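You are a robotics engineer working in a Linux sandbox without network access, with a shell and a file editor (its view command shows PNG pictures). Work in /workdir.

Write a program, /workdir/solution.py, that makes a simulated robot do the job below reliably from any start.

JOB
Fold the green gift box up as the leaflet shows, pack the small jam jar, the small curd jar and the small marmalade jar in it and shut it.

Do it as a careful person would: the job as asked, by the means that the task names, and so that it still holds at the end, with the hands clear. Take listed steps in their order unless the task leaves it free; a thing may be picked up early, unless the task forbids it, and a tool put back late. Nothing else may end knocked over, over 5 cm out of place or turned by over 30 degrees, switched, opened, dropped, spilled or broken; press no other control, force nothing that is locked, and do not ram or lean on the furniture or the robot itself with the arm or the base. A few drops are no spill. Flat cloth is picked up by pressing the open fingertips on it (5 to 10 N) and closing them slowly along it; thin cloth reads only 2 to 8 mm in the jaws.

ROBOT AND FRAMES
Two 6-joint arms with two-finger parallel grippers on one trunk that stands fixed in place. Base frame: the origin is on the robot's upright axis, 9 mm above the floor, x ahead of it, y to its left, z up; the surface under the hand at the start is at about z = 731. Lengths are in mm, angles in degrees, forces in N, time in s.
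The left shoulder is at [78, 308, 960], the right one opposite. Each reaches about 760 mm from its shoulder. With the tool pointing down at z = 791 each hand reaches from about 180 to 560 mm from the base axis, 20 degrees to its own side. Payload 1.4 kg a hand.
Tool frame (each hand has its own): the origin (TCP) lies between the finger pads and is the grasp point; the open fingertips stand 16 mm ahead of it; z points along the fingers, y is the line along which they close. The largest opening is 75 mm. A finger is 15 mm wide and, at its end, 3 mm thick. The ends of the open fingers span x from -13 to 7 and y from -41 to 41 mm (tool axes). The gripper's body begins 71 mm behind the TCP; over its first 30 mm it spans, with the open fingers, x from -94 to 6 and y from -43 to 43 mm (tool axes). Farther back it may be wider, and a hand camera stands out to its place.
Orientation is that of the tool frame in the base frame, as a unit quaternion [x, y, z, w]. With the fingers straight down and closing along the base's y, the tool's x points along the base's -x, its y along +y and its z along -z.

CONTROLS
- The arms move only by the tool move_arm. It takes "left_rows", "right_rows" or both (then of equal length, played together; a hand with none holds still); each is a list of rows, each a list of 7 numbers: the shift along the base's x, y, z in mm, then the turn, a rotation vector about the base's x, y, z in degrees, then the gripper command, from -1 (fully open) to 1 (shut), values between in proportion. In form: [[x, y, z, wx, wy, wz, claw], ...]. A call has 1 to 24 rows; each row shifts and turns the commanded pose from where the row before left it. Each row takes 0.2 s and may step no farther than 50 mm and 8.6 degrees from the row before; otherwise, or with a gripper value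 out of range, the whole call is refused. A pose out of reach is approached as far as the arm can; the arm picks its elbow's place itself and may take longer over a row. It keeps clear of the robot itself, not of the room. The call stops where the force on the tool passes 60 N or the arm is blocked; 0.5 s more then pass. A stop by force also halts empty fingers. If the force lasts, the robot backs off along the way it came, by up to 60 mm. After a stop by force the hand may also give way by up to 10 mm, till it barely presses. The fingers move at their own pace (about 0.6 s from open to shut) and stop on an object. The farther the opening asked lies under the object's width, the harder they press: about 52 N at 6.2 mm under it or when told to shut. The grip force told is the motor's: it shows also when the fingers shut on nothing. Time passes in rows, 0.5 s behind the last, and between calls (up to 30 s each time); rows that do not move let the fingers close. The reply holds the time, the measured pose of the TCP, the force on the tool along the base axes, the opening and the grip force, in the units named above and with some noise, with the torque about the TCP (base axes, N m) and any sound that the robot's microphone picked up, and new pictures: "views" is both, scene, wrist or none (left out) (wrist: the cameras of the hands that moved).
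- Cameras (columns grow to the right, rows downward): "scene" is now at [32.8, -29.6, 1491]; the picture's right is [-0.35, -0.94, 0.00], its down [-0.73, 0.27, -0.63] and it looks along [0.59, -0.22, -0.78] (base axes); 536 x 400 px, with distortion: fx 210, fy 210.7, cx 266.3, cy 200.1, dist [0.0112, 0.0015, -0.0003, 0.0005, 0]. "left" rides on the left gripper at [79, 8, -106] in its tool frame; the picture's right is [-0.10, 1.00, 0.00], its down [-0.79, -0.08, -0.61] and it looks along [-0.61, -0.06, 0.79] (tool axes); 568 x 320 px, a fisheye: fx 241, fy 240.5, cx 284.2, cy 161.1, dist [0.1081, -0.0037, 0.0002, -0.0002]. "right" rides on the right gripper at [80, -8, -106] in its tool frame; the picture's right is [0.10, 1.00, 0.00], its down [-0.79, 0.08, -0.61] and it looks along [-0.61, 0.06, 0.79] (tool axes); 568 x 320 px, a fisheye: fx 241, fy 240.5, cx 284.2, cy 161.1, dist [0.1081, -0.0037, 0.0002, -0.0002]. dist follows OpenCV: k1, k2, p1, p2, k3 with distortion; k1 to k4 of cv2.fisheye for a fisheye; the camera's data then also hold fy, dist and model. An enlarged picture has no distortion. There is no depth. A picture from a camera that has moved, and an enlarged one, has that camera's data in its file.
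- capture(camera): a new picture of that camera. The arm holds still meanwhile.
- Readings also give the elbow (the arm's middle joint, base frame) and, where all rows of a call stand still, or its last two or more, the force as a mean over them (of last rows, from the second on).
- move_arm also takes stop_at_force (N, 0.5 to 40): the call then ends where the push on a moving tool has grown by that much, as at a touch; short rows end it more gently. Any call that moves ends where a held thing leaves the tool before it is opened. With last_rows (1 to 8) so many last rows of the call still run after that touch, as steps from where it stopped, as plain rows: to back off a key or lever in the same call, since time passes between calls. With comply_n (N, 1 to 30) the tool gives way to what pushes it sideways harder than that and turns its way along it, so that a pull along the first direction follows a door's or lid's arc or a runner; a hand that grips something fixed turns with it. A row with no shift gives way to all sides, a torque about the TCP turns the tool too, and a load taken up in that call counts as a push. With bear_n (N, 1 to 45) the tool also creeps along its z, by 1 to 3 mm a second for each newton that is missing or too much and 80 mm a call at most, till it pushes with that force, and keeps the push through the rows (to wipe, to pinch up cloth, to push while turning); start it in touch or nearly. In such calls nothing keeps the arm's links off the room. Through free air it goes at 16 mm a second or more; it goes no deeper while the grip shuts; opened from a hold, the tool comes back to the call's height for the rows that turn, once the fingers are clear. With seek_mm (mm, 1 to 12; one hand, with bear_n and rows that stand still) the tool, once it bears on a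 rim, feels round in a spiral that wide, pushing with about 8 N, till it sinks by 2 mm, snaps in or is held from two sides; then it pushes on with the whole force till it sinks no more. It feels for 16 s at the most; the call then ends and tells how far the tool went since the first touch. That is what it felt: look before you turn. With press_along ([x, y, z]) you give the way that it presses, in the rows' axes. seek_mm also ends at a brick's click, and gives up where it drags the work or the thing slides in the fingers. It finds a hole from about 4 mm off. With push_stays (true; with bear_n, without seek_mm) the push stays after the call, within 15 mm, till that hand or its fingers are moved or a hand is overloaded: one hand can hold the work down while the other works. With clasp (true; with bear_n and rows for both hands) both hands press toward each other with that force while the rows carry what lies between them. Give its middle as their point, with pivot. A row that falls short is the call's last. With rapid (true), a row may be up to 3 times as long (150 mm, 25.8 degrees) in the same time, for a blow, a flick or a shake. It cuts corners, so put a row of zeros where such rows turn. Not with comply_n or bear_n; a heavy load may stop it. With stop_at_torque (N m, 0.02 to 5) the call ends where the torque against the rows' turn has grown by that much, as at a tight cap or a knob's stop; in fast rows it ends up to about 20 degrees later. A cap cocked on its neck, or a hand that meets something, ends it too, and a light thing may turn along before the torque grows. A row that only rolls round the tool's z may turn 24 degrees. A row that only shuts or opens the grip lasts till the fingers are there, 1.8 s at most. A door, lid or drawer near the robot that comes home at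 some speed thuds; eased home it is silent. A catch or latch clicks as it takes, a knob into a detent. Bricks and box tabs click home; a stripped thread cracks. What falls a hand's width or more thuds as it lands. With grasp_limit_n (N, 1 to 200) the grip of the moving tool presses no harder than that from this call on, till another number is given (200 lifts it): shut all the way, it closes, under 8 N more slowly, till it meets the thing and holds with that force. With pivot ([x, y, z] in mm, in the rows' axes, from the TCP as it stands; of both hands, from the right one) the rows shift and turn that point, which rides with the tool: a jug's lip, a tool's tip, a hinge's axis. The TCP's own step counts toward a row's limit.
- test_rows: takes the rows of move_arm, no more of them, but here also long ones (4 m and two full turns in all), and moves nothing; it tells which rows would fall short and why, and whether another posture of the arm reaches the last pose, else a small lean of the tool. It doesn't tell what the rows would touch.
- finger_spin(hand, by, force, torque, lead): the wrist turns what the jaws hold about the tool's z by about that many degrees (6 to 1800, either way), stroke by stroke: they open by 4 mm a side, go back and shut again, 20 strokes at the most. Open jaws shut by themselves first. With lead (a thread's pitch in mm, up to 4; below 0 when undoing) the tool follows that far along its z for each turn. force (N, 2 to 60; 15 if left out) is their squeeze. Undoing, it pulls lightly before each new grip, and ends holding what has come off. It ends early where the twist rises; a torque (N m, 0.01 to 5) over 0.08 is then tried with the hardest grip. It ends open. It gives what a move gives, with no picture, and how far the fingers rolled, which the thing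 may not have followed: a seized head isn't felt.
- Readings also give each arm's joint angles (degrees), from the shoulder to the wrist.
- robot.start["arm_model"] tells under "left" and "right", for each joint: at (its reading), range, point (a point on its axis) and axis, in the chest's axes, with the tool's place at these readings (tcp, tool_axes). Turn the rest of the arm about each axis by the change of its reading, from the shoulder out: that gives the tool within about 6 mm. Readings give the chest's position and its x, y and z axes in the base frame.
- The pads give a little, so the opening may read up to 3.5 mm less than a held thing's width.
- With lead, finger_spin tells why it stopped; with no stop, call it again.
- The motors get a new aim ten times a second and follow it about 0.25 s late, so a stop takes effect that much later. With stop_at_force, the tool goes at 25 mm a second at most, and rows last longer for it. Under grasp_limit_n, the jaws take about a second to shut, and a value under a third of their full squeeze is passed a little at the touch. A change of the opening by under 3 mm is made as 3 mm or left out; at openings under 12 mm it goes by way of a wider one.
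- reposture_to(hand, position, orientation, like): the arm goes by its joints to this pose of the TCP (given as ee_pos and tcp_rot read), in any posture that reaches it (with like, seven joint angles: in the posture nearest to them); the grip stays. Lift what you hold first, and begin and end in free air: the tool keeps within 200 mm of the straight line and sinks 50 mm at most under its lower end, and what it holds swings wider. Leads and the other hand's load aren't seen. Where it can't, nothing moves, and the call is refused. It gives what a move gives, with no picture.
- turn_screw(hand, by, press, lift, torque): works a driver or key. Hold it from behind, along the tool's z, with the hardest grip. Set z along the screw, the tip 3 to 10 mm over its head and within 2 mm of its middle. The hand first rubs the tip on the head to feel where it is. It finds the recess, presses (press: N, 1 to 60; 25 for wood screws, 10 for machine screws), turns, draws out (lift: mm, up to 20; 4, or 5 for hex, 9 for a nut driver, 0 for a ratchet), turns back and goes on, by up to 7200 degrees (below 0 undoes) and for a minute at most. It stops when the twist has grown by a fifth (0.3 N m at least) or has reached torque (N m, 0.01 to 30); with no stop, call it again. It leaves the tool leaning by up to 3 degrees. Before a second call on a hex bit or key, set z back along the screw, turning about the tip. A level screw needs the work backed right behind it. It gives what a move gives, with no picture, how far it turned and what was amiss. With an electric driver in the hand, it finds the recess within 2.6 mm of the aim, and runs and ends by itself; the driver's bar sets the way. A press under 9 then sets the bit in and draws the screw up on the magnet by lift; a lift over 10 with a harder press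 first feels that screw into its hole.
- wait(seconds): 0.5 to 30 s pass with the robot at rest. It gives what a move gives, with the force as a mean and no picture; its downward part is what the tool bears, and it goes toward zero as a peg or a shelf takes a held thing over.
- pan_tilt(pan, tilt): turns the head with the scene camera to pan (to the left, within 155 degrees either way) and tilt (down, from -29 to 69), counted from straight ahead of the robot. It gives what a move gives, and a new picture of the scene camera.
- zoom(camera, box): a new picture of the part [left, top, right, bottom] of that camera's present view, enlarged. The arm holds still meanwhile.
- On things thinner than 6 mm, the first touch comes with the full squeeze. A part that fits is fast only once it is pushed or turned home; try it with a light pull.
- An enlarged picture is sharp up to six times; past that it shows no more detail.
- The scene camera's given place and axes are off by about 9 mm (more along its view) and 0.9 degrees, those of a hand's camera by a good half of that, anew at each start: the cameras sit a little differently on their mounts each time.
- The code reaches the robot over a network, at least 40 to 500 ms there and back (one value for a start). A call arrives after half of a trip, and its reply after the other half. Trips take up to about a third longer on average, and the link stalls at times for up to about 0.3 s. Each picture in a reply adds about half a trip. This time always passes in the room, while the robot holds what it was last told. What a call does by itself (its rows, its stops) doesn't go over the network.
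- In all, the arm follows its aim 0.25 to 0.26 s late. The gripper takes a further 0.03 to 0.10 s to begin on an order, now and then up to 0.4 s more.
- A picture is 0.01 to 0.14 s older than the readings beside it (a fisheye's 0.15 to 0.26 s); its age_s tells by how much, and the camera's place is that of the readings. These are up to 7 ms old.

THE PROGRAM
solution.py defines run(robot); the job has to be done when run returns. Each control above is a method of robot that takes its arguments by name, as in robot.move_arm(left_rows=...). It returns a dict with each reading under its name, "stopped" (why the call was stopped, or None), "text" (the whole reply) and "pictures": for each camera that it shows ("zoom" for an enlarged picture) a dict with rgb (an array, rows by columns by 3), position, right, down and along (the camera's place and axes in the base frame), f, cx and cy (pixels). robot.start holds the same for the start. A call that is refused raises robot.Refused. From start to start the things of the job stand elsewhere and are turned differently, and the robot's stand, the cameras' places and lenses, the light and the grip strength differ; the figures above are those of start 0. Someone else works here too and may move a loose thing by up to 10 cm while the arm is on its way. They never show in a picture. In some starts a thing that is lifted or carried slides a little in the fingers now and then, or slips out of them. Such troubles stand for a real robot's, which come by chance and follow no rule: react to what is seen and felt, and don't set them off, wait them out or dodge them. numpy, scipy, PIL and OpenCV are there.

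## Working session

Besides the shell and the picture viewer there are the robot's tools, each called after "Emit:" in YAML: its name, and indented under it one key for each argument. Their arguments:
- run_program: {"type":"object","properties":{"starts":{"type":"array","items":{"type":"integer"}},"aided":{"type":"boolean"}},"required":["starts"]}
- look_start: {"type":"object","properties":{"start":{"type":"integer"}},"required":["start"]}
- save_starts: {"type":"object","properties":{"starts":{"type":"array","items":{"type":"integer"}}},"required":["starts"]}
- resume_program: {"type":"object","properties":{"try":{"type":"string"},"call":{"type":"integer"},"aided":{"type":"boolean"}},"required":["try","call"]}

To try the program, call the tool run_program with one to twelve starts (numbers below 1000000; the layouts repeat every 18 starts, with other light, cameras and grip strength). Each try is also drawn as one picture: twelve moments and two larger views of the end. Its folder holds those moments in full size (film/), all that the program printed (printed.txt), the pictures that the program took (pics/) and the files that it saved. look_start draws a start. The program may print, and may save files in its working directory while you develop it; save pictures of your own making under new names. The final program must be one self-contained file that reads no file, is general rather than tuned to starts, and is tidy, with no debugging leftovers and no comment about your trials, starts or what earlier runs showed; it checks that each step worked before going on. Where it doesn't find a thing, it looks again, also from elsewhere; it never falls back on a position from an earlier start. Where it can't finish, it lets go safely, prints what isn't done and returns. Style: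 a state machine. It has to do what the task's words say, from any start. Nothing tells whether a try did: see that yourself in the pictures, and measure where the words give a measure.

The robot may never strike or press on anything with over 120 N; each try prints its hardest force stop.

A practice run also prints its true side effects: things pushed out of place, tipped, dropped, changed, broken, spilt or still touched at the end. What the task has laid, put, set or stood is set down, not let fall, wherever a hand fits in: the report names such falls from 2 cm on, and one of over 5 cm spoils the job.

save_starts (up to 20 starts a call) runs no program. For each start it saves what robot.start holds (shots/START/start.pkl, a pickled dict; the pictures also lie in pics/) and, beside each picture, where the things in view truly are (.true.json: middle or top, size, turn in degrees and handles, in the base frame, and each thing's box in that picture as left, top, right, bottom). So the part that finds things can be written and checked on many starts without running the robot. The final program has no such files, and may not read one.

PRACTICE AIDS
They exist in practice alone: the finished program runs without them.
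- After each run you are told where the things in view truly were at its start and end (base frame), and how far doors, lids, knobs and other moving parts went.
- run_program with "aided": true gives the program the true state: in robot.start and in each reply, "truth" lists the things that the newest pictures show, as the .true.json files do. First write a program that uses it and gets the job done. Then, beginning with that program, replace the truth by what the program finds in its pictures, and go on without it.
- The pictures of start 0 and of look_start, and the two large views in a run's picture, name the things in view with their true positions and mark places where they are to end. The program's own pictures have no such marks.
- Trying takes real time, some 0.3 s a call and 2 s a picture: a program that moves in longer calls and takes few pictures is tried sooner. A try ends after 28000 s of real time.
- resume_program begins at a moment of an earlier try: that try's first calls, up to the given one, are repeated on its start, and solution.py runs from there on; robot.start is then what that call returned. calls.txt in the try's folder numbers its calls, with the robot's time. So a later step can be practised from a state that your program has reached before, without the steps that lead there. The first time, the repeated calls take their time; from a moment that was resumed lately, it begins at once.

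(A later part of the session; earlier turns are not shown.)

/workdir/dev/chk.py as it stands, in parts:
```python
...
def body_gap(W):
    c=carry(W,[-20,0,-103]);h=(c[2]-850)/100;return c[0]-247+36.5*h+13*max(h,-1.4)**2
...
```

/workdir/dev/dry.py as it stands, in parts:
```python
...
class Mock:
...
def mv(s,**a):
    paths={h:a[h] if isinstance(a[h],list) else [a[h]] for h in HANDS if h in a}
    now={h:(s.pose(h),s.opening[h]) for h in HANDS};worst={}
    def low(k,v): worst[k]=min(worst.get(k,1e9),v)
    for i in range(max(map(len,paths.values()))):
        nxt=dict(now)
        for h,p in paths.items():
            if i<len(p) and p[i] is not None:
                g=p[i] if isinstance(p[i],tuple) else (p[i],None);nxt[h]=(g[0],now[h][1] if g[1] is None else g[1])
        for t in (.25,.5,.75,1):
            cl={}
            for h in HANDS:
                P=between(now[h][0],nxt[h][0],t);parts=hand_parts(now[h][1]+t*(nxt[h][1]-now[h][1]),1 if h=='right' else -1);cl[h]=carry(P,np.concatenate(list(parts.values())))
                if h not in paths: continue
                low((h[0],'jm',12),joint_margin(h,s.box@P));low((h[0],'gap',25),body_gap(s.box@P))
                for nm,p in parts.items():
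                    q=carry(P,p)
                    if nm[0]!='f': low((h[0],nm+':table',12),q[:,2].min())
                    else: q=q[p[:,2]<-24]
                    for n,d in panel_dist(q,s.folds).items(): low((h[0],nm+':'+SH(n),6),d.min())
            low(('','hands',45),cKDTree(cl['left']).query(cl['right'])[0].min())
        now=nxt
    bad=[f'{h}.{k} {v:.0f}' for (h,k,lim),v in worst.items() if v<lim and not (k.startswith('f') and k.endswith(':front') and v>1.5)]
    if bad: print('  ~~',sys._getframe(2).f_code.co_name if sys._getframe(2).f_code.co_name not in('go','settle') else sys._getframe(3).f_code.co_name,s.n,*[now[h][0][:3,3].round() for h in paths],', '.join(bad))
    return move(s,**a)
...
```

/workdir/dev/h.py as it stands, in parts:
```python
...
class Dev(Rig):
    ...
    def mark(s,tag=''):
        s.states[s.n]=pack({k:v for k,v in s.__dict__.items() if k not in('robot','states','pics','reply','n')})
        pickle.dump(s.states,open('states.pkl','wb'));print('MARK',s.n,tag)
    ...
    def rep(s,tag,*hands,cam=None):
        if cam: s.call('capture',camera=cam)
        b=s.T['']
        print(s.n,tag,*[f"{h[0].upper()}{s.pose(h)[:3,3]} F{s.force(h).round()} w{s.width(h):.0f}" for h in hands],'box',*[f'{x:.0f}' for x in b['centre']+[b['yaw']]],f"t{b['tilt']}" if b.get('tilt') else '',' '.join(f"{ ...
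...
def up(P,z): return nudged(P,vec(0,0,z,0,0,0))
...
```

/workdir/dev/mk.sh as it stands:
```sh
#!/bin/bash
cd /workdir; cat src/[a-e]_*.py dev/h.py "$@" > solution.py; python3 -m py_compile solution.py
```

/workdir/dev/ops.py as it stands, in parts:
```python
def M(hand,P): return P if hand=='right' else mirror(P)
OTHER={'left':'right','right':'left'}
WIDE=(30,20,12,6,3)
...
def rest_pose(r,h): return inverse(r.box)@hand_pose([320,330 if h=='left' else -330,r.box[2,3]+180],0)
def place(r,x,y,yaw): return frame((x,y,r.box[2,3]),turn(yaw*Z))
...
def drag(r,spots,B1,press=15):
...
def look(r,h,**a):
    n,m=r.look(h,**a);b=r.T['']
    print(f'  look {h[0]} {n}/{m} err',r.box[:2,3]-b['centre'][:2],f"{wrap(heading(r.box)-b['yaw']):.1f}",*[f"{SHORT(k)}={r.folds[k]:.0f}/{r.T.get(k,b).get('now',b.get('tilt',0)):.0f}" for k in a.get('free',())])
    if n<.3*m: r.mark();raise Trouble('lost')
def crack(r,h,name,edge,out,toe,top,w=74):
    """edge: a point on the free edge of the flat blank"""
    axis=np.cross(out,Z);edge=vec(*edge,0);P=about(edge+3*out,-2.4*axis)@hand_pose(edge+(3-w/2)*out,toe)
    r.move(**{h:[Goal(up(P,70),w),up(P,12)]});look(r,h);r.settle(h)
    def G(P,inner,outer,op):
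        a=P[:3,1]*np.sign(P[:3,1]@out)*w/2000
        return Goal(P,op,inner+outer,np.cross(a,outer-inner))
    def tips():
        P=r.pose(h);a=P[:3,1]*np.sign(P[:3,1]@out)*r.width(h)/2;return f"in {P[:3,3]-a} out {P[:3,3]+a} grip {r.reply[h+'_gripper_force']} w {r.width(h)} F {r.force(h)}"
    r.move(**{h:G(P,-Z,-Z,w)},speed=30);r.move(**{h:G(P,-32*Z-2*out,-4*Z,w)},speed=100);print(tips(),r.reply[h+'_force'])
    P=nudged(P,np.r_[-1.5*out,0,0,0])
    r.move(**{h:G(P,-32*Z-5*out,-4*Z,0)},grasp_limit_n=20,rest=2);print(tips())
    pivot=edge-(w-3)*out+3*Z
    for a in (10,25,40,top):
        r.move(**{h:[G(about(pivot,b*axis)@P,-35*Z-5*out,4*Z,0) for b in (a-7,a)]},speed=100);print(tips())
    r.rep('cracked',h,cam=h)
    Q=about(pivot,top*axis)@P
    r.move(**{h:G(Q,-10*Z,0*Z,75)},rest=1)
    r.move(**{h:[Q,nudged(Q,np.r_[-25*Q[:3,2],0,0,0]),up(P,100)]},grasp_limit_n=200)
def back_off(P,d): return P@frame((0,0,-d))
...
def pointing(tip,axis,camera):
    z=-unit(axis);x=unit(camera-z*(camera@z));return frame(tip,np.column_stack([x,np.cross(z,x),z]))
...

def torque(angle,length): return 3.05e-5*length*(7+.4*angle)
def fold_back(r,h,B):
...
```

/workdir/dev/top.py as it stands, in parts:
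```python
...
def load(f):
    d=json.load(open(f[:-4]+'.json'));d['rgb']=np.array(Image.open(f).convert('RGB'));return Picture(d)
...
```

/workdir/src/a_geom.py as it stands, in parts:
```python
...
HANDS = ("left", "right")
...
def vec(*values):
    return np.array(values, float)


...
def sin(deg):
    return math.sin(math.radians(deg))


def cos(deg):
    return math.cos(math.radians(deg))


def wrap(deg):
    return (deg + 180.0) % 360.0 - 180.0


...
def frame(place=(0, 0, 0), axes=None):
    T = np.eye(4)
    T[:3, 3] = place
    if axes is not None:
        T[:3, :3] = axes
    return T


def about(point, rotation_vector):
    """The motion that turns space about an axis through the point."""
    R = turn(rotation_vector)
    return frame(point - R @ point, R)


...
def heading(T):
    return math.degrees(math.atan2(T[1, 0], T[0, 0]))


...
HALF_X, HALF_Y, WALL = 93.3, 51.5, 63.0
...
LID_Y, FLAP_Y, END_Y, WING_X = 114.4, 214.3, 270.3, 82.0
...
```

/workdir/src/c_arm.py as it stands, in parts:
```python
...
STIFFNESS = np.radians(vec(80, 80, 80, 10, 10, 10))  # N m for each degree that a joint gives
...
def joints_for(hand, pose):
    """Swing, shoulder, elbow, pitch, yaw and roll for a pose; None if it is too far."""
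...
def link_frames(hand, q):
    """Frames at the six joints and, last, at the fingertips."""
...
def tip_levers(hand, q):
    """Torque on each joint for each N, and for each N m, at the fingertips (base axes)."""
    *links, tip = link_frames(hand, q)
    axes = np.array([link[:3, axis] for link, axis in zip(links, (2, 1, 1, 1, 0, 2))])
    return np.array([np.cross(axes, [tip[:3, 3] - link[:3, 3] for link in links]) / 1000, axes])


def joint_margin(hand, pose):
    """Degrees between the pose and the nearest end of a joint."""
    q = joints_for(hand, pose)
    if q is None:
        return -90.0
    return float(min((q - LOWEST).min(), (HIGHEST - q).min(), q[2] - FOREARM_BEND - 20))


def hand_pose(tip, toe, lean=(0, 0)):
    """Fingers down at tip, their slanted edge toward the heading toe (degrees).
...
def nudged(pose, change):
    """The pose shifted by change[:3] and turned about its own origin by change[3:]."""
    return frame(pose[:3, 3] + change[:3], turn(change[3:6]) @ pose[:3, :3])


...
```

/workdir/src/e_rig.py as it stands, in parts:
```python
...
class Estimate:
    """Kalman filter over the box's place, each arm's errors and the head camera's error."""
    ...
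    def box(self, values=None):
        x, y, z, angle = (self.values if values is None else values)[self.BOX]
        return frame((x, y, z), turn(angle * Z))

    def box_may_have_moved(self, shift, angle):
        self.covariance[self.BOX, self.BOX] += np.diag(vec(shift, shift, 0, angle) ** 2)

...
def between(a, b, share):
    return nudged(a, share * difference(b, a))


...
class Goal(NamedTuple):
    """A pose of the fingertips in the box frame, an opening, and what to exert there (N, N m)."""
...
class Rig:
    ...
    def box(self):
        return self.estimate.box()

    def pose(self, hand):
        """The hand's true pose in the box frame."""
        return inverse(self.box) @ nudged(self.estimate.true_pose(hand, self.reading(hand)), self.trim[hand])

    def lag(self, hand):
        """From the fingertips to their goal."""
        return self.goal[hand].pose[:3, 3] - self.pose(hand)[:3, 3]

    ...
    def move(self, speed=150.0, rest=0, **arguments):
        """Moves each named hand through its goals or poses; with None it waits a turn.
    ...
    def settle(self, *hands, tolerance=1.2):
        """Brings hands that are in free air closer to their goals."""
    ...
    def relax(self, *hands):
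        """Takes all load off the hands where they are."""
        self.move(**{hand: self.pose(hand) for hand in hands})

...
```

View /workdir/view/a.png

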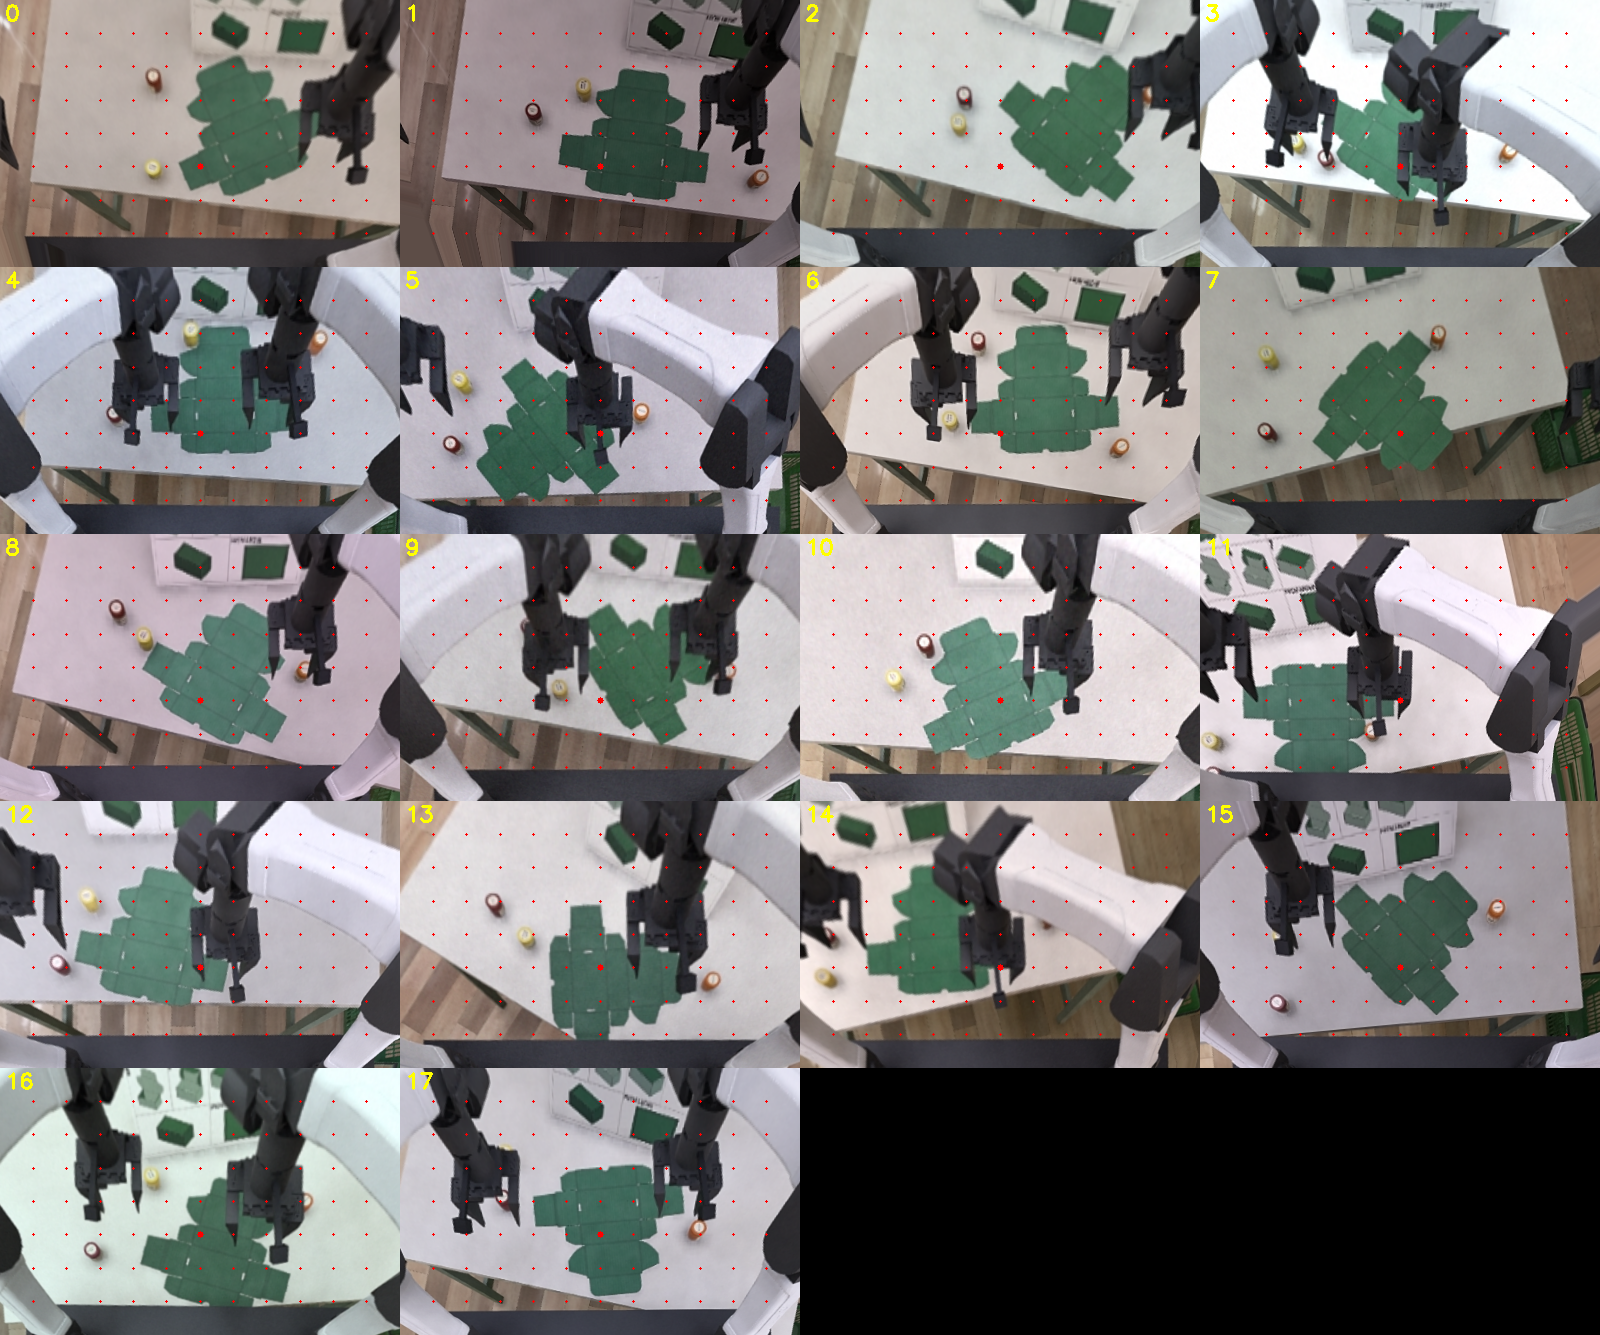

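```bash
cd /workdir && cp dev/ops.py dev/ops_old.py && python3 - <<'E'
s=open('dev/ops.py').read()
s=s[:s.index("def torque(")]
s+='''
def fresh(r):
    v=r.estimate.values[:4].copy();r.estimate=Estimate();r.estimate.values[:4]=v;r.estimate.covariance[2,2]=1;r.estimate.box_may_have_moved(3,1)
    r.trim={h:np.zeros(6) for h in HANDS}
def bring(r,B1):
    for _ in range(5):
        d=wrap(heading(B1)-heading(r.box));far=np.linalg.norm((B1-r.box)[:2,3])
        if abs(d)<5 and far<15: return
        n=math.ceil(abs(d)/75+1e-6);a=90-d/n/2-heading(r.box);s=105*vec(cos(a),sin(a))
        drag(r,{'left':s,'right':-s},between(r.box,B1,1/n))
def pusher(h,tip,e,side): return M(h,pointing(tip,vec(sin(side),cos(e)*cos(side),sin(e)*cos(side)),X))
def press(r,h,P,force=22):
    r.move(**{h:[Goal(up(P,80),0),up(P,14)]});look(r,h)
    r.move(**{h:Goal(P,push=-2*Z)},speed=30);r.move(**{h:Goal(P,push=-force*Z)},speed=100)
def lift_off(r,h,z=80):
    r.relax(h);r.move(**{h:[up(r.pose(h),15),up(r.pose(h),z)]})
def wall_stroke(h,d,u,side,steps):
    """d=1: back wall; steps: (angle, hand elevation, force)"""
    out=[]
    for t,e,f in steps:
        along,n=vec(0,d*cos(t),sin(t)),vec(0,-d*sin(t),cos(t))
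        out.append(Goal(pusher(h,vec(u,d*HALF_Y,1.5)+52*along-4.2*n,90-d*(90-e),side),0,f*n))
    return out
def raise_front(r,h):
    o=OTHER[h];u=40
    press(r,h,pusher(h,vec(u,38,4),42,10))
    path=wall_stroke(h,-1,u,10,[(8,45,0),(25,45,1),(45,45,3),(65,48,4),(90,55,4.5),(115,62,5),(140,72,6),(155,78,8),(168,80,12)])
    P=path[0].pose
    r.move(**{o:[Goal(frame((0,-35,70))@P,0),frame((0,-30,8))@P]});look(r,o,free=['front'],doubt=4);r.move(**{o:frame((0,-22,0))@P});r.settle(o);r.mark()
    for G in path:
        r.move(**{o:G},speed=80);r.rep('fr',o,h,cam=o);print('     lag',r.lag(o),r.lag(h))
    path=wall_stroke(h,-1,u,10,[(150,78,4),(125,72,2),(100,65,0),(75,55,0),(55,50,0)])
    r.move(**{o:path+[frame((0,-40,50))@path[-1].pose]},speed=100);r.folds['front']=88;look(r,o,free=['front'],doubt=8,reaches=WIDE);r.rep('free')
    lift_off(r,h)
'''
open('dev/ops.py','w').write(s)
E
cat > dev/e29.py <<'E'
def run(robot):
    r=Dev(robot,('027_start10',68));fresh(r)
    bring(r,place(r,400,10,-173))
    r.move(left=rest_pose(r,'left'));r.mark()
    crack(r,'right','front',(40,-114.4),-Y,180,45)
    r.folds['front']=20;r.estimate.box_may_have_moved(5,2);look(r,'right',free=['front'],reaches=WIDE)
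    crack(r,'right','flap',(0,END_Y),Y,180,45)
    r.folds['flap']=20;r.estimate.box_may_have_moved(5,2);look(r,'right',free=['flap'],reaches=WIDE);r.mark()
    raise_front(r,'right');r.mark()
E
sed -i 's/look(r,.left.);look(r,.right.);B0=r.box/look(r,"left",reaches=WIDE);look(r,"right",reaches=WIDE);B0=r.box/' dev/ops.py
dev/mk.sh dev/ops.py dev/e29.py && python3 dev/dry.py
```

```text
MARK 89 Traceback (most recent call last):
  File "/workdir/dev/dry.py", line 64, in <module>
    G['run'](mock);print('calls to',mock.r.n)
    ~~~~~~~~^^^^^^
  File "solution.py", line 924, in run
    crack(r,'right','front',(40,-114.4),-Y,180,45)
    ~~~~~^^^^^^^^^^^^^^^^^^^^^^^^^^^^^^^^^^^^^^^^^
  File "solution.py", line 843, in crack
    r.move(**{h:[Goal(up(P,70),w),up(P,12)]});look(r,h);r.settle(h)
    ~~~~~~^^^^^^^^^^^^^^^^^^^^^^^^^^^^^^^^^^^
  File "solution.py", line 768, in move
    q=joints_for(h,s.box@P);raise RuntimeError(f'{h} margin {P[:3,3]} {q}')
                            ^^^^^^^^^^^^^^^^^^^^^^^^^^^^^^^^^^^^^^^^^^^^^^^
RuntimeError: right margin [ 40.  -80.4  71.5] [50.1 72.6 22.9 86.1  1.8 43.1]
```

```bash
cd /workdir && python3 - <<'E'
s=open('dev/ops.py').read()
s=s.replace("def crack(r,h,name,edge,out,toe,top,w=74):","def crack(r,h,name,edge,out,toe,top,side=0*Z,w=74):")
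s=s.replace("P=about(edge+3*out,-2.4*axis)@hand_pose(edge+(3-w/2)*out,toe)","P=about(edge+3*out,-2.4*axis)@up(about(edge,side)@hand_pose(edge+(3-w/2)*out,toe),6*sin(np.linalg.norm(side)))")
s=s.replace("r.move(**{h:[Goal(up(P,70),w),up(P,12)]})","r.move(**{h:[Goal(back_off(P,60),w),up(P,12)]})")
s=s.replace("nudged(Q,np.r_[-25*Q[:3,2],0,0,0]),up(P,100)]","nudged(Q,np.r_[-25*Q[:3,2],0,0,0]),back_off(P,80)]")
open('dev/ops.py','w').write(s)
E
sed -i "s/(40,-114.4),-Y,180,45)/(40,-114.4),-Y,180,45,20*Y)/" dev/e29.py
dev/mk.sh dev/ops.py dev/e29.py && python3 dev/dry.py
```

```text
MARK 89 
MARK 115 
MARK 122 
  ~~ raise_front 136 [40. -6. 27.] .hands 44
  ~~ raise_front 138 [40. -2. 16.] .hands 36
  ~~ raise_front 140 [  40. -125.   92.] .hands 39
MARK 144 
calls to 144
```

Emit:
resume_program:
  try: "027_start10"
  call: 68
  aided: true

```text
start 10: the program crashed; ended at 154 s after 42 calls; force stops 0; side effects: preserves box is still touched; preserves box front is still touched; picture: runs/047_start10/film.png
truly, at the start (base frame, mm): green gift box middle [378.0, 13.0, 750.0], turned -66.0 degrees; small jam jar middle [547.0, 221.0, 768.0], turned -179.0 degrees; green gift box inside top [381.0, 14.0, 751.0], turned -66.0 degrees; small curd jar middle [448.0, 307.0, 768.0], turned 30.0 degrees; small marmalade jar middle [609.0, -188.0, 768.0], turned 60.0 degrees; green gift box right front ear middle [350.0, -124.0, 750.0], turned to -0.0 degrees (shut 90.0, open 0.0); green gift box front wall middle [302.0, -22.0, 750.0], turned to 0.0 degrees (shut 90.0, open 0.0); green gift box right outer wall middle [429.0, -101.0, 750.0], turned to -0.0 degrees (shut 90.0, open 0.0); green gift box right wall top middle [444.0, -133.0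, 750.0], turned to -0.0 degrees (shut 90.0, open 0.0); green gift box right inner wall middle [458.0, -164.0, 750.0], turned to -0.0 degrees (shut 90.0, open 0.0); green gift box right back ear middle [498.0, -56.0, 750.0], turned to 0.0 degrees (shut 90.0, open 0.0); green gift box left front ear middle [257.0, 81.0, 750.0], turned to -0.0 degrees (shut 90.0, open 0.0); green gift box back wall middle [454.0, 47.0, 750.0], turned to -0.0 degrees (shut 90.0, open 0.0); green gift box left outer wall middle [326.0, 126.0, 750.0], turned to -0.0 degrees (shut 90.0, open 0.0); green gift box left wall top middle [312.0, 158.0, 750.0], turned to -0.0 degrees (shut 90.0, open 0.0); green gift box left back ear middle [406.0, 149.0, 750.0], turned to 0.0 degrees (shut 90.0, open 0.0)
truly, at the end (base frame, mm): green gift box middle [398.0, 11.0, 750.0], turned -170.0 degrees; small jam jar middle [500.0, 449.0, 768.0], turned -150.0 degrees; green gift box inside top [399.0, 7.0, 751.0], turned -170.0 degrees; small curd jar middle [418.0, 444.0, 768.0], turned 31.0 degrees; small marmalade jar middle [460.0, -416.0, 768.0], turned -8.0 degrees; green gift box front wall middle [384.0, 90.0, 761.0], turned to 21.6 degrees (shut 90.0, open 0.0); green gift box right front ear middle [273.0, 69.0, 761.0], turned to 0.2 degrees (shut 90.0, open 0.0); green gift box right outer wall middle [276.0, -12.0, 750.0], turned to 0.0 degrees (shut 90.0, open 0.0); green gift box right wall top middle [241.0, -18.0, 750.0], turned to 0.0 degrees (shut 90.0, open 0.0); green gift box left front ear middle [495.0, 110.0, 761.0], turned to 0.1 degrees (shut 90.0, open 0.0); green gift box right inner wall middle [208.0, -24.0, 750.0], turned to 0.0 degrees (shut 90.0, open 0.0); green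 gift box back wall middle [414.0, -71.0, 750.0], turned to -0.0 degrees (shut 90.0, open 0.0); green gift box right back ear middle [303.0, -90.0, 750.0], turned to 0.1 degrees (shut 90.0, open 0.0); green gift box left outer wall middle [521.0, 34.0, 750.0], turned to 0.0 degrees (shut 90.0, open 0.0); green gift box left wall top middle [556.0, 40.0, 750.0], turned to 0.1 degrees (shut 90.0, open 0.0); green gift box left back ear middle [524.0, -49.0, 750.0], turned to 0.1 degrees (shut 90.0, open 0.0)
truly, parts that move: green gift box right front ear turns from 90 (shut) to 0 (open) degrees: -0 at the start, -0 to 0.2 on the way, 0.2 at the end; green gift box front wall turns from 90 (shut) to 0 (open) degrees: 0 at the start, 0 to 21.6 on the way, 21.6 at the end; green gift box right outer wall turns from 90 (shut) to 0 (open) degrees: -0 at the start, -0 to 0.1 on the way, 0 at the end; green gift box right wall top turns from 90 (shut) to 0 (open) degrees: -0 at the start, -0 to -0 on the way, 0 at the end; green gift box right inner wall turns from 90 (shut) to 0 (open) degrees: -0 at the start, -0 to -0 on the way, 0 at the end; green gift box right back ear turns from 90 (shut) to 0 (open) degrees: 0 at the start, 0 to 0.1 on the way, 0.1 at the end; green gift box left front ear turns from 90 (shut) to 0 (open) degrees: -0 at the start, -0 to 0.1 on the way, 0.1 at the end; green gift box back wall turns from 90 (shut) to 0 (open) degrees: -0 at the start, -0 to -0 on the way, -0 at the end
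  look l 338/358 err [ 0.8 -0.3] 0.4
  look r 173/205 err [ 1.6 -0.4] 0.6
lag [ -4.4 -13.1   0.5] [4.1 3.1 0.7]
expect [413.8  12.6 748.4] -135.51518674478504
  look l 344/363 err [2.1 1.3] 0.2
  look r 339/360 err [0.8 0.9] 0.2
78 dragged box 411 8 750 -130  
  look l 213/233 err [1.4 0.5] 0.2
  look r 259/272 err [ 1.6 -0.1] 0.0
lag [ 4.1 -7.9  1.1] [5.  0.  0.9]
expect [406.8   6.9 748.3] -173.42802725759367
  look l 255/264 err [2.9 1.4] 0.4
  look r 292/304 err [1.9 0.4] 0.6
88 dragged box 400 6 750 -164  
  look l 161/167 err [ 1.9 -0.3] 0.4
  look r 219/242 err [ 1.8 -0.6] 0.4
lag [3.9 4.6 1.5] [2.  2.5 1.5]
expect [402.6  12.2 748.4] -172.17536752077106
  look l 279/294 err [ 4.1 -0.2] 0.8
  look r 256/260 err [ 2.7 -0.3] 0.7
98 dragged box 398 11 750 -170  
MARK 99 
  look r 196/213 err [ 2.5 -0.1] 0.6
in [ 47.9 -36.   -5.2] out [  47.8 -109.8   -9. ] grip 0.0 w 73.9 F [  1.   -1.5 -34.1] [0.1, 1.1, 32.3]
in [ 48.5 -33.4  -5.1] out [  48.3 -106.7   -9.2] grip 17.5 w 73.4 F [  1.2   1.5 -33.9]
in [ 48.1 -33.   -3.3] out [  47.7 -105.5    4.3] grip 16.1 w 72.9 F [  1.8  -0.6 -27.9]
  ! 110 None right hand out of reach, approached as far as the arm can: row 3 (row 3: the arm would meet the robot's body; short by 14.0 mm and 3.0 degrees)
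Traceback (most recent call last):
  File "solution.py", line 924, in run
    crack(r,'right','front',(40,-114.4),-Y,180,45,20*Y)
    ~~~~~^^^^^^^^^^^^^^^^^^^^^^^^^^^^^^^^^^^^^^^^^^^^^^
  File "solution.py", line 854, in crack
    r.move(**{h:[G(about(pivot,b*axis)@P,-35*Z-5*out,4*Z,0) for b in (a-7,a)]},speed=100);print(tips())
    ~~~~~~^^^^^^^^^^^^^^^^^^^^^^^^^^^^^^^^^^^^^^^^^^^^^^^^^^^^^^^^^^^^^^^^^^^^^^^^^^^^^^^
  File "solution.py", line 769, in move
    return Rig.move(s,**a)
           ~~~~~~~~^^^^^^^
  File "solution.py", line 688, in move
    raise Trouble(f"a move was stopped: {reply['stopped'] or 'out of reach'}")
<run_path>.Trouble: a move was stopped: out of reach
```

View /workdir/runs/047_start10/film.png

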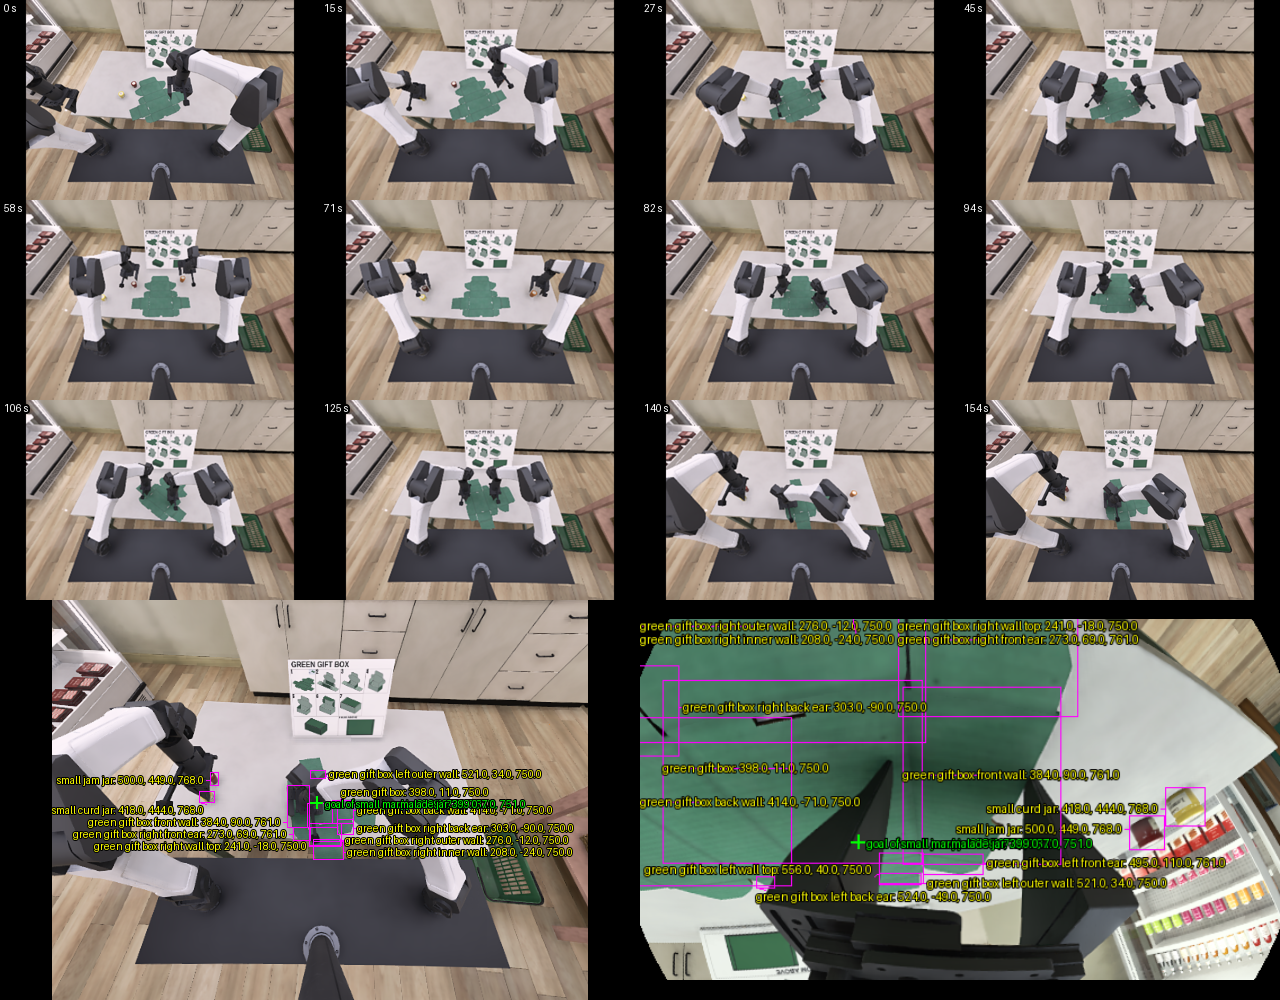

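```bash
cd /workdir && cat dev/probe_an3.py dev/e15.py dev/e14.py; python3 -c "
import pickle;d=pickle.load(open('dev/body.pkl','rb'));print(type(d),len(d));print(d[0])"; ls runs/*/*.pkl | head -40
```

```text
exec(open('/workdir/dev/chk.py').read())
from scipy.optimize import minimize
q0,out=pickle.load(open('runs/022_start13/probe.pkl','rb'))
hit=np.array(['body' in t for P,t in out]);Ps=np.array([P for P,t in out])
parts=hand_parts(75)
for nm,p in parts.items():
    mx=np.array([carry(P,p)[:,0].min() for P in Ps]);th=np.arange(50,300,2);e=[((mx<t)!=hit).sum() for t in th];print(nm,th[np.argmin(e)],min(e))
im=np.full((500,1500,3),255,np.uint8)
for k,names in enumerate((['f+','f-'],['f+','f-','body'],['f+','f-','body','wrist'])):
    p=np.concatenate([parts[n] for n in names])
    for P,h in zip(Ps,hit):
        q=carry(P,p);a=q[q[:,0].argmin()];cv2.circle(im,(int(500*k+a[0]*1.5),int(130-a[1]*.7)),2,(255,0,0) if h else (0,150,0),-1)
    for x in range(0,330,50): cv2.line(im,(int(500*k+x*1.5),0),(int(500*k+x*1.5),800),(0,0,0) if x==0 else (200,200,200));cv2.putText(im,str(x),(int(500*k+x*1.5),12),0,.4,(0,0,0))
cv2.imwrite('view/a.png',im[...,::-1])
def dist(p):
    c=np.einsum('nij,j->ni',Ps[:,:3,:3],p[:3])+Ps[:,:3,3]
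    return c[:,0]-p[3]-p[4]*(c[:,2]-850)/100-p[5]*((c[:,2]-850)/100)**2-p[6]*(c[:,1]/300)-p[7]*(c[:,1]/300)**2
f=lambda p:np.logaddexp(0,np.where(hit,1,-1)*dist(p)/4).sum()
s=minimize(f,[-20,0,-80,230,0,0,0,0]);d=dist(s.x);print(s.x,((d<0)!=hit).sum(),np.sort(d[hit])[-8:],np.sort(d[~hit])[:8])
def run(robot):
    r=Dev(robot,('023_start10',8));zt=r.box[2,3]
    S=lambda u,z:hand_pose([u,77,z],90,(5,-25))
    r.move(left=(mirror(S(150,90)),0),right=S(150,90),rest=1)
    r.move(left=mirror(S(150,20)),right=S(150,20),rest=2);print(r.look('left'),r.look('right'))
    r.move(left=mirror(S(150,-4)),right=S(150,-4),speed=40,rest=1)
    r.move(left=mirror(S(134,-4)),right=S(134,-4),speed=40,rest=2);r.rep('squeeze','left','right',cam='scene')
    G=inverse(r.box)@frame((400,0,zt),turn(-90*Z))
    r.move(left=[between(np.eye(4),G,t)@mirror(S(134,-4)) for t in (.25,.5,.75,1)],right=[between(np.eye(4),G,t)@S(134,-4) for t in (.25,.5,.75,1)],speed=50,rest=2)
    retruth(r);r.rep('moved','left','right')
    r.move(left=[mirror(S(152,0)),mirror(S(152,100))],right=[S(152,0),S(152,100)],rest=2);retruth(r);print(r.look('left'),r.look('right'));r.rep('free','left','right');r.mark()
def run(robot):
    r=Dev(robot)
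    W=lambda P:inverse(r.box)@P
    r.move(right=W(hand_pose([330,-200,880],30)),left=W(hand_pose([250,520,930],30)),rest=2)
    rng=np.random.default_rng(0);out=[];h='right';q0=r.aim[h]
    while len(out)<500:
        a=rng.uniform(0,360);l=rng.uniform(0,60)
        P=hand_pose([rng.uniform(130,400),rng.uniform(-450,150),rng.uniform(730,860)],rng.uniform(-80,170),(l*cos(a),l*sin(a)))
        if min(joint_margin(h,between(q0,P,t)) for t in np.linspace(0,1,8))<2: continue
        q=joints_for(h,P)
        if q[2]<135 and q[0]<55: continue
        t=test(r,h,P);out.append((P,t['text']))
    pickle.dump((q0,out),open('probe.pkl','wb'))
    for P,t in out[:4]: print(t)
<class 'list'> 500
(array([[-4.71378218e-01, -8.81053401e-01,  3.93380306e-02,
         2.08616164e+02],
       [-8.52326806e-01,  4.43641935e-01, -2.76985286e-01,
        -3.10451018e+02],
       [ 2.26586828e-01, -1.64093689e-01, -9.60068576e-01,
         8.40258626e+02],
       [ 0.00000000e+00,  0.00000000e+00,  0.00000000e+00,
         1.00000000e+00]]), 1)
runs/003_start1/log.pkl
runs/004_start7/log.pkl
runs/005_start1/log.pkl
runs/006_start1/log.pkl
runs/007_start4/log.pkl
runs/008_start4/states.pkl
runs/009_start4/states.pkl
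runs/010_start4/states.pkl
runs/011_start4/states.pkl
runs/012_start4/states.pkl
runs/013_start10/states.pkl
runs/014_start7/states.pkl
runs/015_start12/states.pkl
runs/016_start12/states.pkl
runs/017_start12/states.pkl
runs/018_start12/states.pkl
runs/019_start12/states.pkl
runs/020_start12/states.pkl
runs/021_start10/states.pkl
runs/022_start13/probe.pkl
runs/023_start10/states.pkl
runs/024_start10/states.pkl
runs/025_start10/states.pkl
runs/026_start10/log.pkl
runs/027_start10/states.pkl
runs/028_start10/states.pkl
runs/029_start10/states.pkl
runs/030_start10/states.pkl
runs/031_start10/states.pkl
runs/032_start10/states.pkl
runs/035_start10/states.pkl
runs/036_start12/log.pkl
runs/036_start4/log.pkl
runs/036_start7/log.pkl
runs/037_start10/states.pkl
runs/038_start10/states.pkl
runs/040_start10/states.pkl
runs/041_start10/states.pkl
runs/043_start10/states.pkl
runs/044_start10/states.pkl
```

```bash
cd /workdir && python3 - <<'E'
s=open('dev/dry.py').read()
s=s.replace("""nxt[h]=(g[0],now[h][1] if g[1] is None else g[1])
""","""nxt[h]=(g[0],now[h][1] if g[1] is None else g[1])
                if len(g)>2:
                    q=joints_for(h,s.box@g[0]);lv,ax=tip_levers(h,q)@s.box[:3,:3];A=link_frames(h,q+(lv@g[2]+ax@g[3])/STIFFNESS)[-1]
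                    low((h[0],'aimjm',8),joint_margin(h,A));low((h[0],'aimgap',20),body_gap(A))
""")
open('dev/dry.py','w').write(s)
E
sed -i 's/^    bring.*//; s/027_start10.,68));fresh(r)/047_start10'"'"',99))/' dev/e29.py; cat dev/e29.py; dev/mk.sh dev/ops.py dev/e29.py && sed 's/aimgap.,20/aimgap'"'"',70/' dev/dry.py > /tmp/dry.py && python3 /tmp/dry.py; tail -5 runs/047_start10/calls.txt | cut -c1-400
```

```text
def run(robot):
    r=Dev(robot,('047_start10',99))

    r.move(left=rest_pose(r,'left'));r.mark()
    crack(r,'right','front',(40,-114.4),-Y,180,45,20*Y)
    r.folds['front']=20;r.estimate.box_may_have_moved(5,2);look(r,'right',free=['front'],reaches=WIDE)
    crack(r,'right','flap',(0,END_Y),Y,180,45)
    r.folds['flap']=20;r.estimate.box_may_have_moved(5,2);look(r,'right',free=['flap'],reaches=WIDE);r.mark()
    raise_front(r,'right');r.mark()
MARK 100 
  ~~ crack 103 [ 40. -81.   4.] r.aimgap 13
  ~~ crack 104 [ 40. -79.   4.] r.aimgap 12
  ~~ crack 105 [ 40. -78.  10.] r.aimgap 19
  ~~ crack 106 [ 40. -75.  19.] r.aimgap 9
  ~~ crack 107 [ 40. -70.  26.] r.aimgap -0
  ~~ crack 108 [ 40. -68.  29.] r.aimgap -2
  ~~ crack 110 [ 40. -68.  29.] r.aimgap 67
MARK 126 
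MARK 133 
  ~~ raise_front 147 [40. -6. 27.] .hands 44
  ~~ raise_front 149 [40. -2. 16.] .hands 36
  ~~ raise_front 151 [  40. -125.   92.] .hands 39
MARK 155 
calls to 155
106 145.9 s move_arm
107 148.1 s move_arm
108 149.4 s move_arm
109 151.6 s move_arm
110 153.9 s move_arm
```

```bash
cd /workdir && sed -i 's/(40,-114.4),-Y,180,45,20\*Y/(-25,-114.4),-Y,180,45,25*Y/; /rest_pose/d' dev/e29.py; sed -i 's/o=OTHER\[h\];u=40/o=OTHER[h];u=-30/' dev/ops.py; sed -i "s/aimgap',20/aimgap',30/" dev/dry.py; dev/mk.sh dev/ops.py dev/e29.py && python3 /tmp/dry.py
```

```text
  ~~ crack 102 [-25. -81.   4.] r.aimgap 49
  ~~ crack 103 [-25. -79.   4.] r.aimgap 49
  ~~ crack 104 [-25. -78.  10.] r.aimgap 57
  ~~ crack 105 [-25. -75.  19.] r.aimgap 47
  ~~ crack 106 [-25. -70.  27.] r.aimgap 38
  ~~ crack 107 [-25. -68.  29.] r.aimgap 37
MARK 125 
MARK 132 
  ~~ raise_front 146 [-30.  -6.  27.] .hands 44
  ~~ raise_front 148 [-30.  -2.  16.] .hands 36
  ~~ raise_front 150 [ -30. -125.   92.] .hands 39
MARK 154 
calls to 154
```

Emit:
resume_program:
  try: "047_start10"
  call: 99
  aided: true

```text
start 10: the program ran to its end; ended at 222 s after 63 calls; force stops 0; side effects: none; picture: runs/048_start10/film.png
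truly, at the start (base frame, mm): green gift box middle [378.0, 13.0, 750.0], turned -66.0 degrees; small jam jar middle [547.0, 221.0, 768.0], turned -179.0 degrees; green gift box inside top [381.0, 14.0, 751.0], turned -66.0 degrees; small curd jar middle [448.0, 307.0, 768.0], turned 30.0 degrees; small marmalade jar middle [609.0, -188.0, 768.0], turned 60.0 degrees; green gift box right front ear middle [350.0, -124.0, 750.0], turned to -0.0 degrees (shut 90.0, open 0.0); green gift box front wall middle [302.0, -22.0, 750.0], turned to 0.0 degrees (shut 90.0, open 0.0); green gift box right outer wall middle [429.0, -101.0, 750.0], turned to -0.0 degrees (shut 90.0, open 0.0); green gift box right wall top middle [444.0, -133.0, 750.0], turned to -0.0 degrees (shut 90.0, open 0.0); green gift box right inner wall middle [458.0, -164.0, 750.0], turned to -0.0 degrees (shut 90.0, open 0.0); green gift box right back ear middle [498.0, -56.0, 750.0], turned to 0.0 degrees (shut 90.0, open 0.0); green gift box left front ear middle [257.0, 81.0, 750.0], turned to -0.0 degrees (shut 90.0, open 0.0); green gift box back wall middle [454.0, 47.0, 750.0], turned to -0.0 degrees (shut 90.0, open 0.0); green gift box left outer wall middle [326.0, 126.0, 750.0], turned to -0.0 degrees (shut 90.0, open 0.0); green gift box left wall top middle [312.0, 158.0, 750.0], turned to -0.0 degrees (shut 90.0, open 0.0); green gift box left back ear middle [406.0, 149.0, 750.0], turned to 0.0 degrees (shut 90.0, open 0.0)
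truly, at the end (base frame, mm): green gift box middle [388.0, 13.0, 750.0], turned -170.0 degrees; small jam jar middle [500.0, 449.0, 768.0], turned -150.0 degrees; green gift box inside top [389.0, 9.0, 751.0], turned -170.0 degrees; small curd jar middle [418.0, 444.0, 768.0], turned 31.0 degrees; small marmalade jar middle [460.0, -416.0, 768.0], turned -8.0 degrees; green gift box back wall middle [403.0, -69.0, 750.0], turned to -0.1 degrees (shut 90.0, open 0.0); green gift box front wall middle [379.0, 68.0, 780.0], turned to 81.6 degrees (shut 90.0, open 0.0); green gift box left front ear middle [488.0, 92.0, 779.0], turned to -10.8 degrees (shut 90.0, open 0.0); green gift box left back ear middle [513.0, -48.0, 750.0], turned to 1.0 degrees (shut 90.0, open 0.0); green gift box left outer wall middle [511.0, 35.0, 750.0], turned to -0.0 degrees (shut 90.0, open 0.0); green gift box lid middle [417.0, -149.0, 750.0], turned to 0.1 degrees (shut 90.0, open 0.0); green gift box right back ear middle [292.0, -87.0, 750.0], turned to 0.0 degrees (shut 90.0, open 0.0); green gift box left lid wing middle [520.0, -130.0, 750.0], turned to 1.2 degrees (shut 90.0, open 0.0); green gift box right front ear middle [267.0, 53.0, 779.0], turned to -10.8 degrees (shut 90.0, open 0.0); green gift box left wall top middle [546.0, 41.0, 750.0], turned to 0.5 degrees (shut 90.0, open 0.0); green gift box right outer wall middle [265.0, -9.0, 750.0], turned to 0.1 degrees (shut 90.0, open 0.0)
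truly, parts that move: green gift box right front ear turns from 90 (shut) to 0 (open) degrees: -0 at the start, -27.1 to 0.2 on the way, -10.8 at the end; green gift box front wall turns from 90 (shut) to 0 (open) degrees: 0 at the start, 0 to 146.8 on the way, 81.6 at the end; green gift box right outer wall turns from 90 (shut) to 0 (open) degrees: -0 at the start, -0 to 0.7 on the way, 0.1 at the end; green gift box right wall top turns from 90 (shut) to 0 (open) degrees: -0 at the start, -0 to -0 on the way, 0 at the end; green gift box right inner wall turns from 90 (shut) to 0 (open) degrees: -0 at the start, -0 to -0 on the way, -0 at the end; green gift box right back ear turns from 90 (shut) to 0 (open) degrees: 0 at the start, 0 to 0.1 on the way, 0 at the end; green gift box left front ear turns from 90 (shut) to 0 (open) degrees: -0 at the start, -27.1 to 0.1 on the way, -10.8 at the end; green gift box back wall turns from 90 (shut) to 0 (open) degrees: -0 at the start, -0.1 to 3.8 on the way, -0.1 at the end
t=43
  look r 241/245 err [1.2 0.2] 0.4 front=18/19
  look r 165/205 err [ 1.3 -1. ] 0.3
in [  1.2 200.4  -3.8] out [  0.9 275.2  -5.3] grip 0.1 w 74.8 F [  0.2   3.5 -33.4] [-2.9, -0.2, 32.5]
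in [  3.2 200.3  -4. ] out [  2.7 270.9  -5.8] grip 16.8 w 70.6 F [  0.3   0.6 -33.3]
in [ -0.5 198.5   0.6] out [ -0.8 267.8  10.8] grip 16.4 w 70.0 F [  0.2   1.6 -28.8]
in [ -0.9 199.6   1. ] out [ -0.8 260.   27.1] grip 14.5 w 65.8 F [  0.1   0.6 -28.6]
in [ -1.5 203.7   1.2] out [ -1.  249.8  37.4] grip 10.1 w 58.7 F [  0.2  -1.5 -27.2]
in [ -1.8 210.2   1. ] out [ -1.  249.2  37.4] grip 17.0 w 53.3 F [  0.3  -3.4 -25.7]
127 cracked R[ -1.4 229.7  19.2] F[  0.  -3. -26.] w53 box 397 2 750 -170  flap=46
  look r 183/189 err [ 1.8 -2.5] 0.5 flap=22/21
MARK 130 
  look r 99/101 err [ 0.8 -1.8] 0.7
  look l 102/125 err [ 0.9 -1.8] 0.5 front=19/19
MARK 140 
142 fr L[ -29.7 -104.4    5.9] F[ 0.  2. -2.] w0 R[-24.2  39.6  -0.3] F[  1.  -1. -22.] w0 box 393 11 750 -170  front=19
     lag [-0.3  0.8 -1.3] [-5.8 -1.6  4.3]
144 fr L[ -30.  -101.6   21.5] F[0. 1. 0.] w0 R[-24.2  39.6  -0.4] F[  1.  -1. -22.] w0 box 393 11 750 -170  front=30
     lag [ 0.   1.2 -1.8] [-5.8 -1.6  4.4]
146 fr L[-29.7 -91.4  41.3] F[-0.  4. -0.] w0 R[-24.2  39.7   0.2] F[  1.  -1. -22.] w0 box 393 10 753 -170 t3 back=3 front=41
     lag [-0.3  0.2 -6. ] [-5.8 -1.7  3.8]
148 fr L[-29.4 -78.3  51.9] F[-1.  6. -1.] w0 R[-24.1  39.9   0.5] F[  1.  -1. -22.] w0 box 393 10 753 -170 t4 back=4 front=56
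     lag [-0.6  1.1 -5. ] [-5.9 -1.9  3.5]
150 fr L[-28.7 -54.7  57.3] F[0. 4. 0.] w0 R[-24.1  39.9   0.3] F[  1.  -1. -22.] w0 box 393 10 752 -170 t3 back=2 front=86
     lag [-1.3 -1.  -3.8] [-5.9 -1.9  3.7]
152 fr L[-28.2 -34.3  49.9] F[ 0.  5. -2.] w0 R[-24.2  39.7  -0.1] F[  1.  -1. -22.] w0 box 393 11 750 -170  front=112
     lag [-1.8  0.9  0.5] [-5.8 -1.7  4.1]
154 fr L[-28.1 -16.3  38. ] F[ 0.  4. -5.] w0 R[-24.3  39.7  -0.1] F[  1.  -1. -22.] w0 box 393 10 750 -170  front=135 lfe=-2 rfe=-2
     lag [-1.9  1.9  0.1] [-5.7 -1.7  4.1]
156 fr L[-27.5 -12.4  33.3] F[ -0.   5. -11.] w0 R[-24.3  39.7  -0.2] F[  1.  -1. -22.] w0 box 393 10 750 -170  front=141 lfe=-13 rfe=-13
     lag [-2.5  6.3 -6. ] [-5.7 -1.7  4.2]
158 fr L[-28.  -10.4  28.9] F[ -0.   5. -19.] w0 R[-24.4  39.7  -0.2] F[  1.  -1. -22.] w0 box 393 10 750 -170  front=147 lfe=-27 rfe=-27
     lag [ -2.    8.9 -12.4] [-5.6 -1.7  4.2]
  look l 165/203 err [ 1.1 -0.6] 0.5 front=82/82
160 free box 393 10 750 -170  front=82 lfe=-11
MARK 162
```

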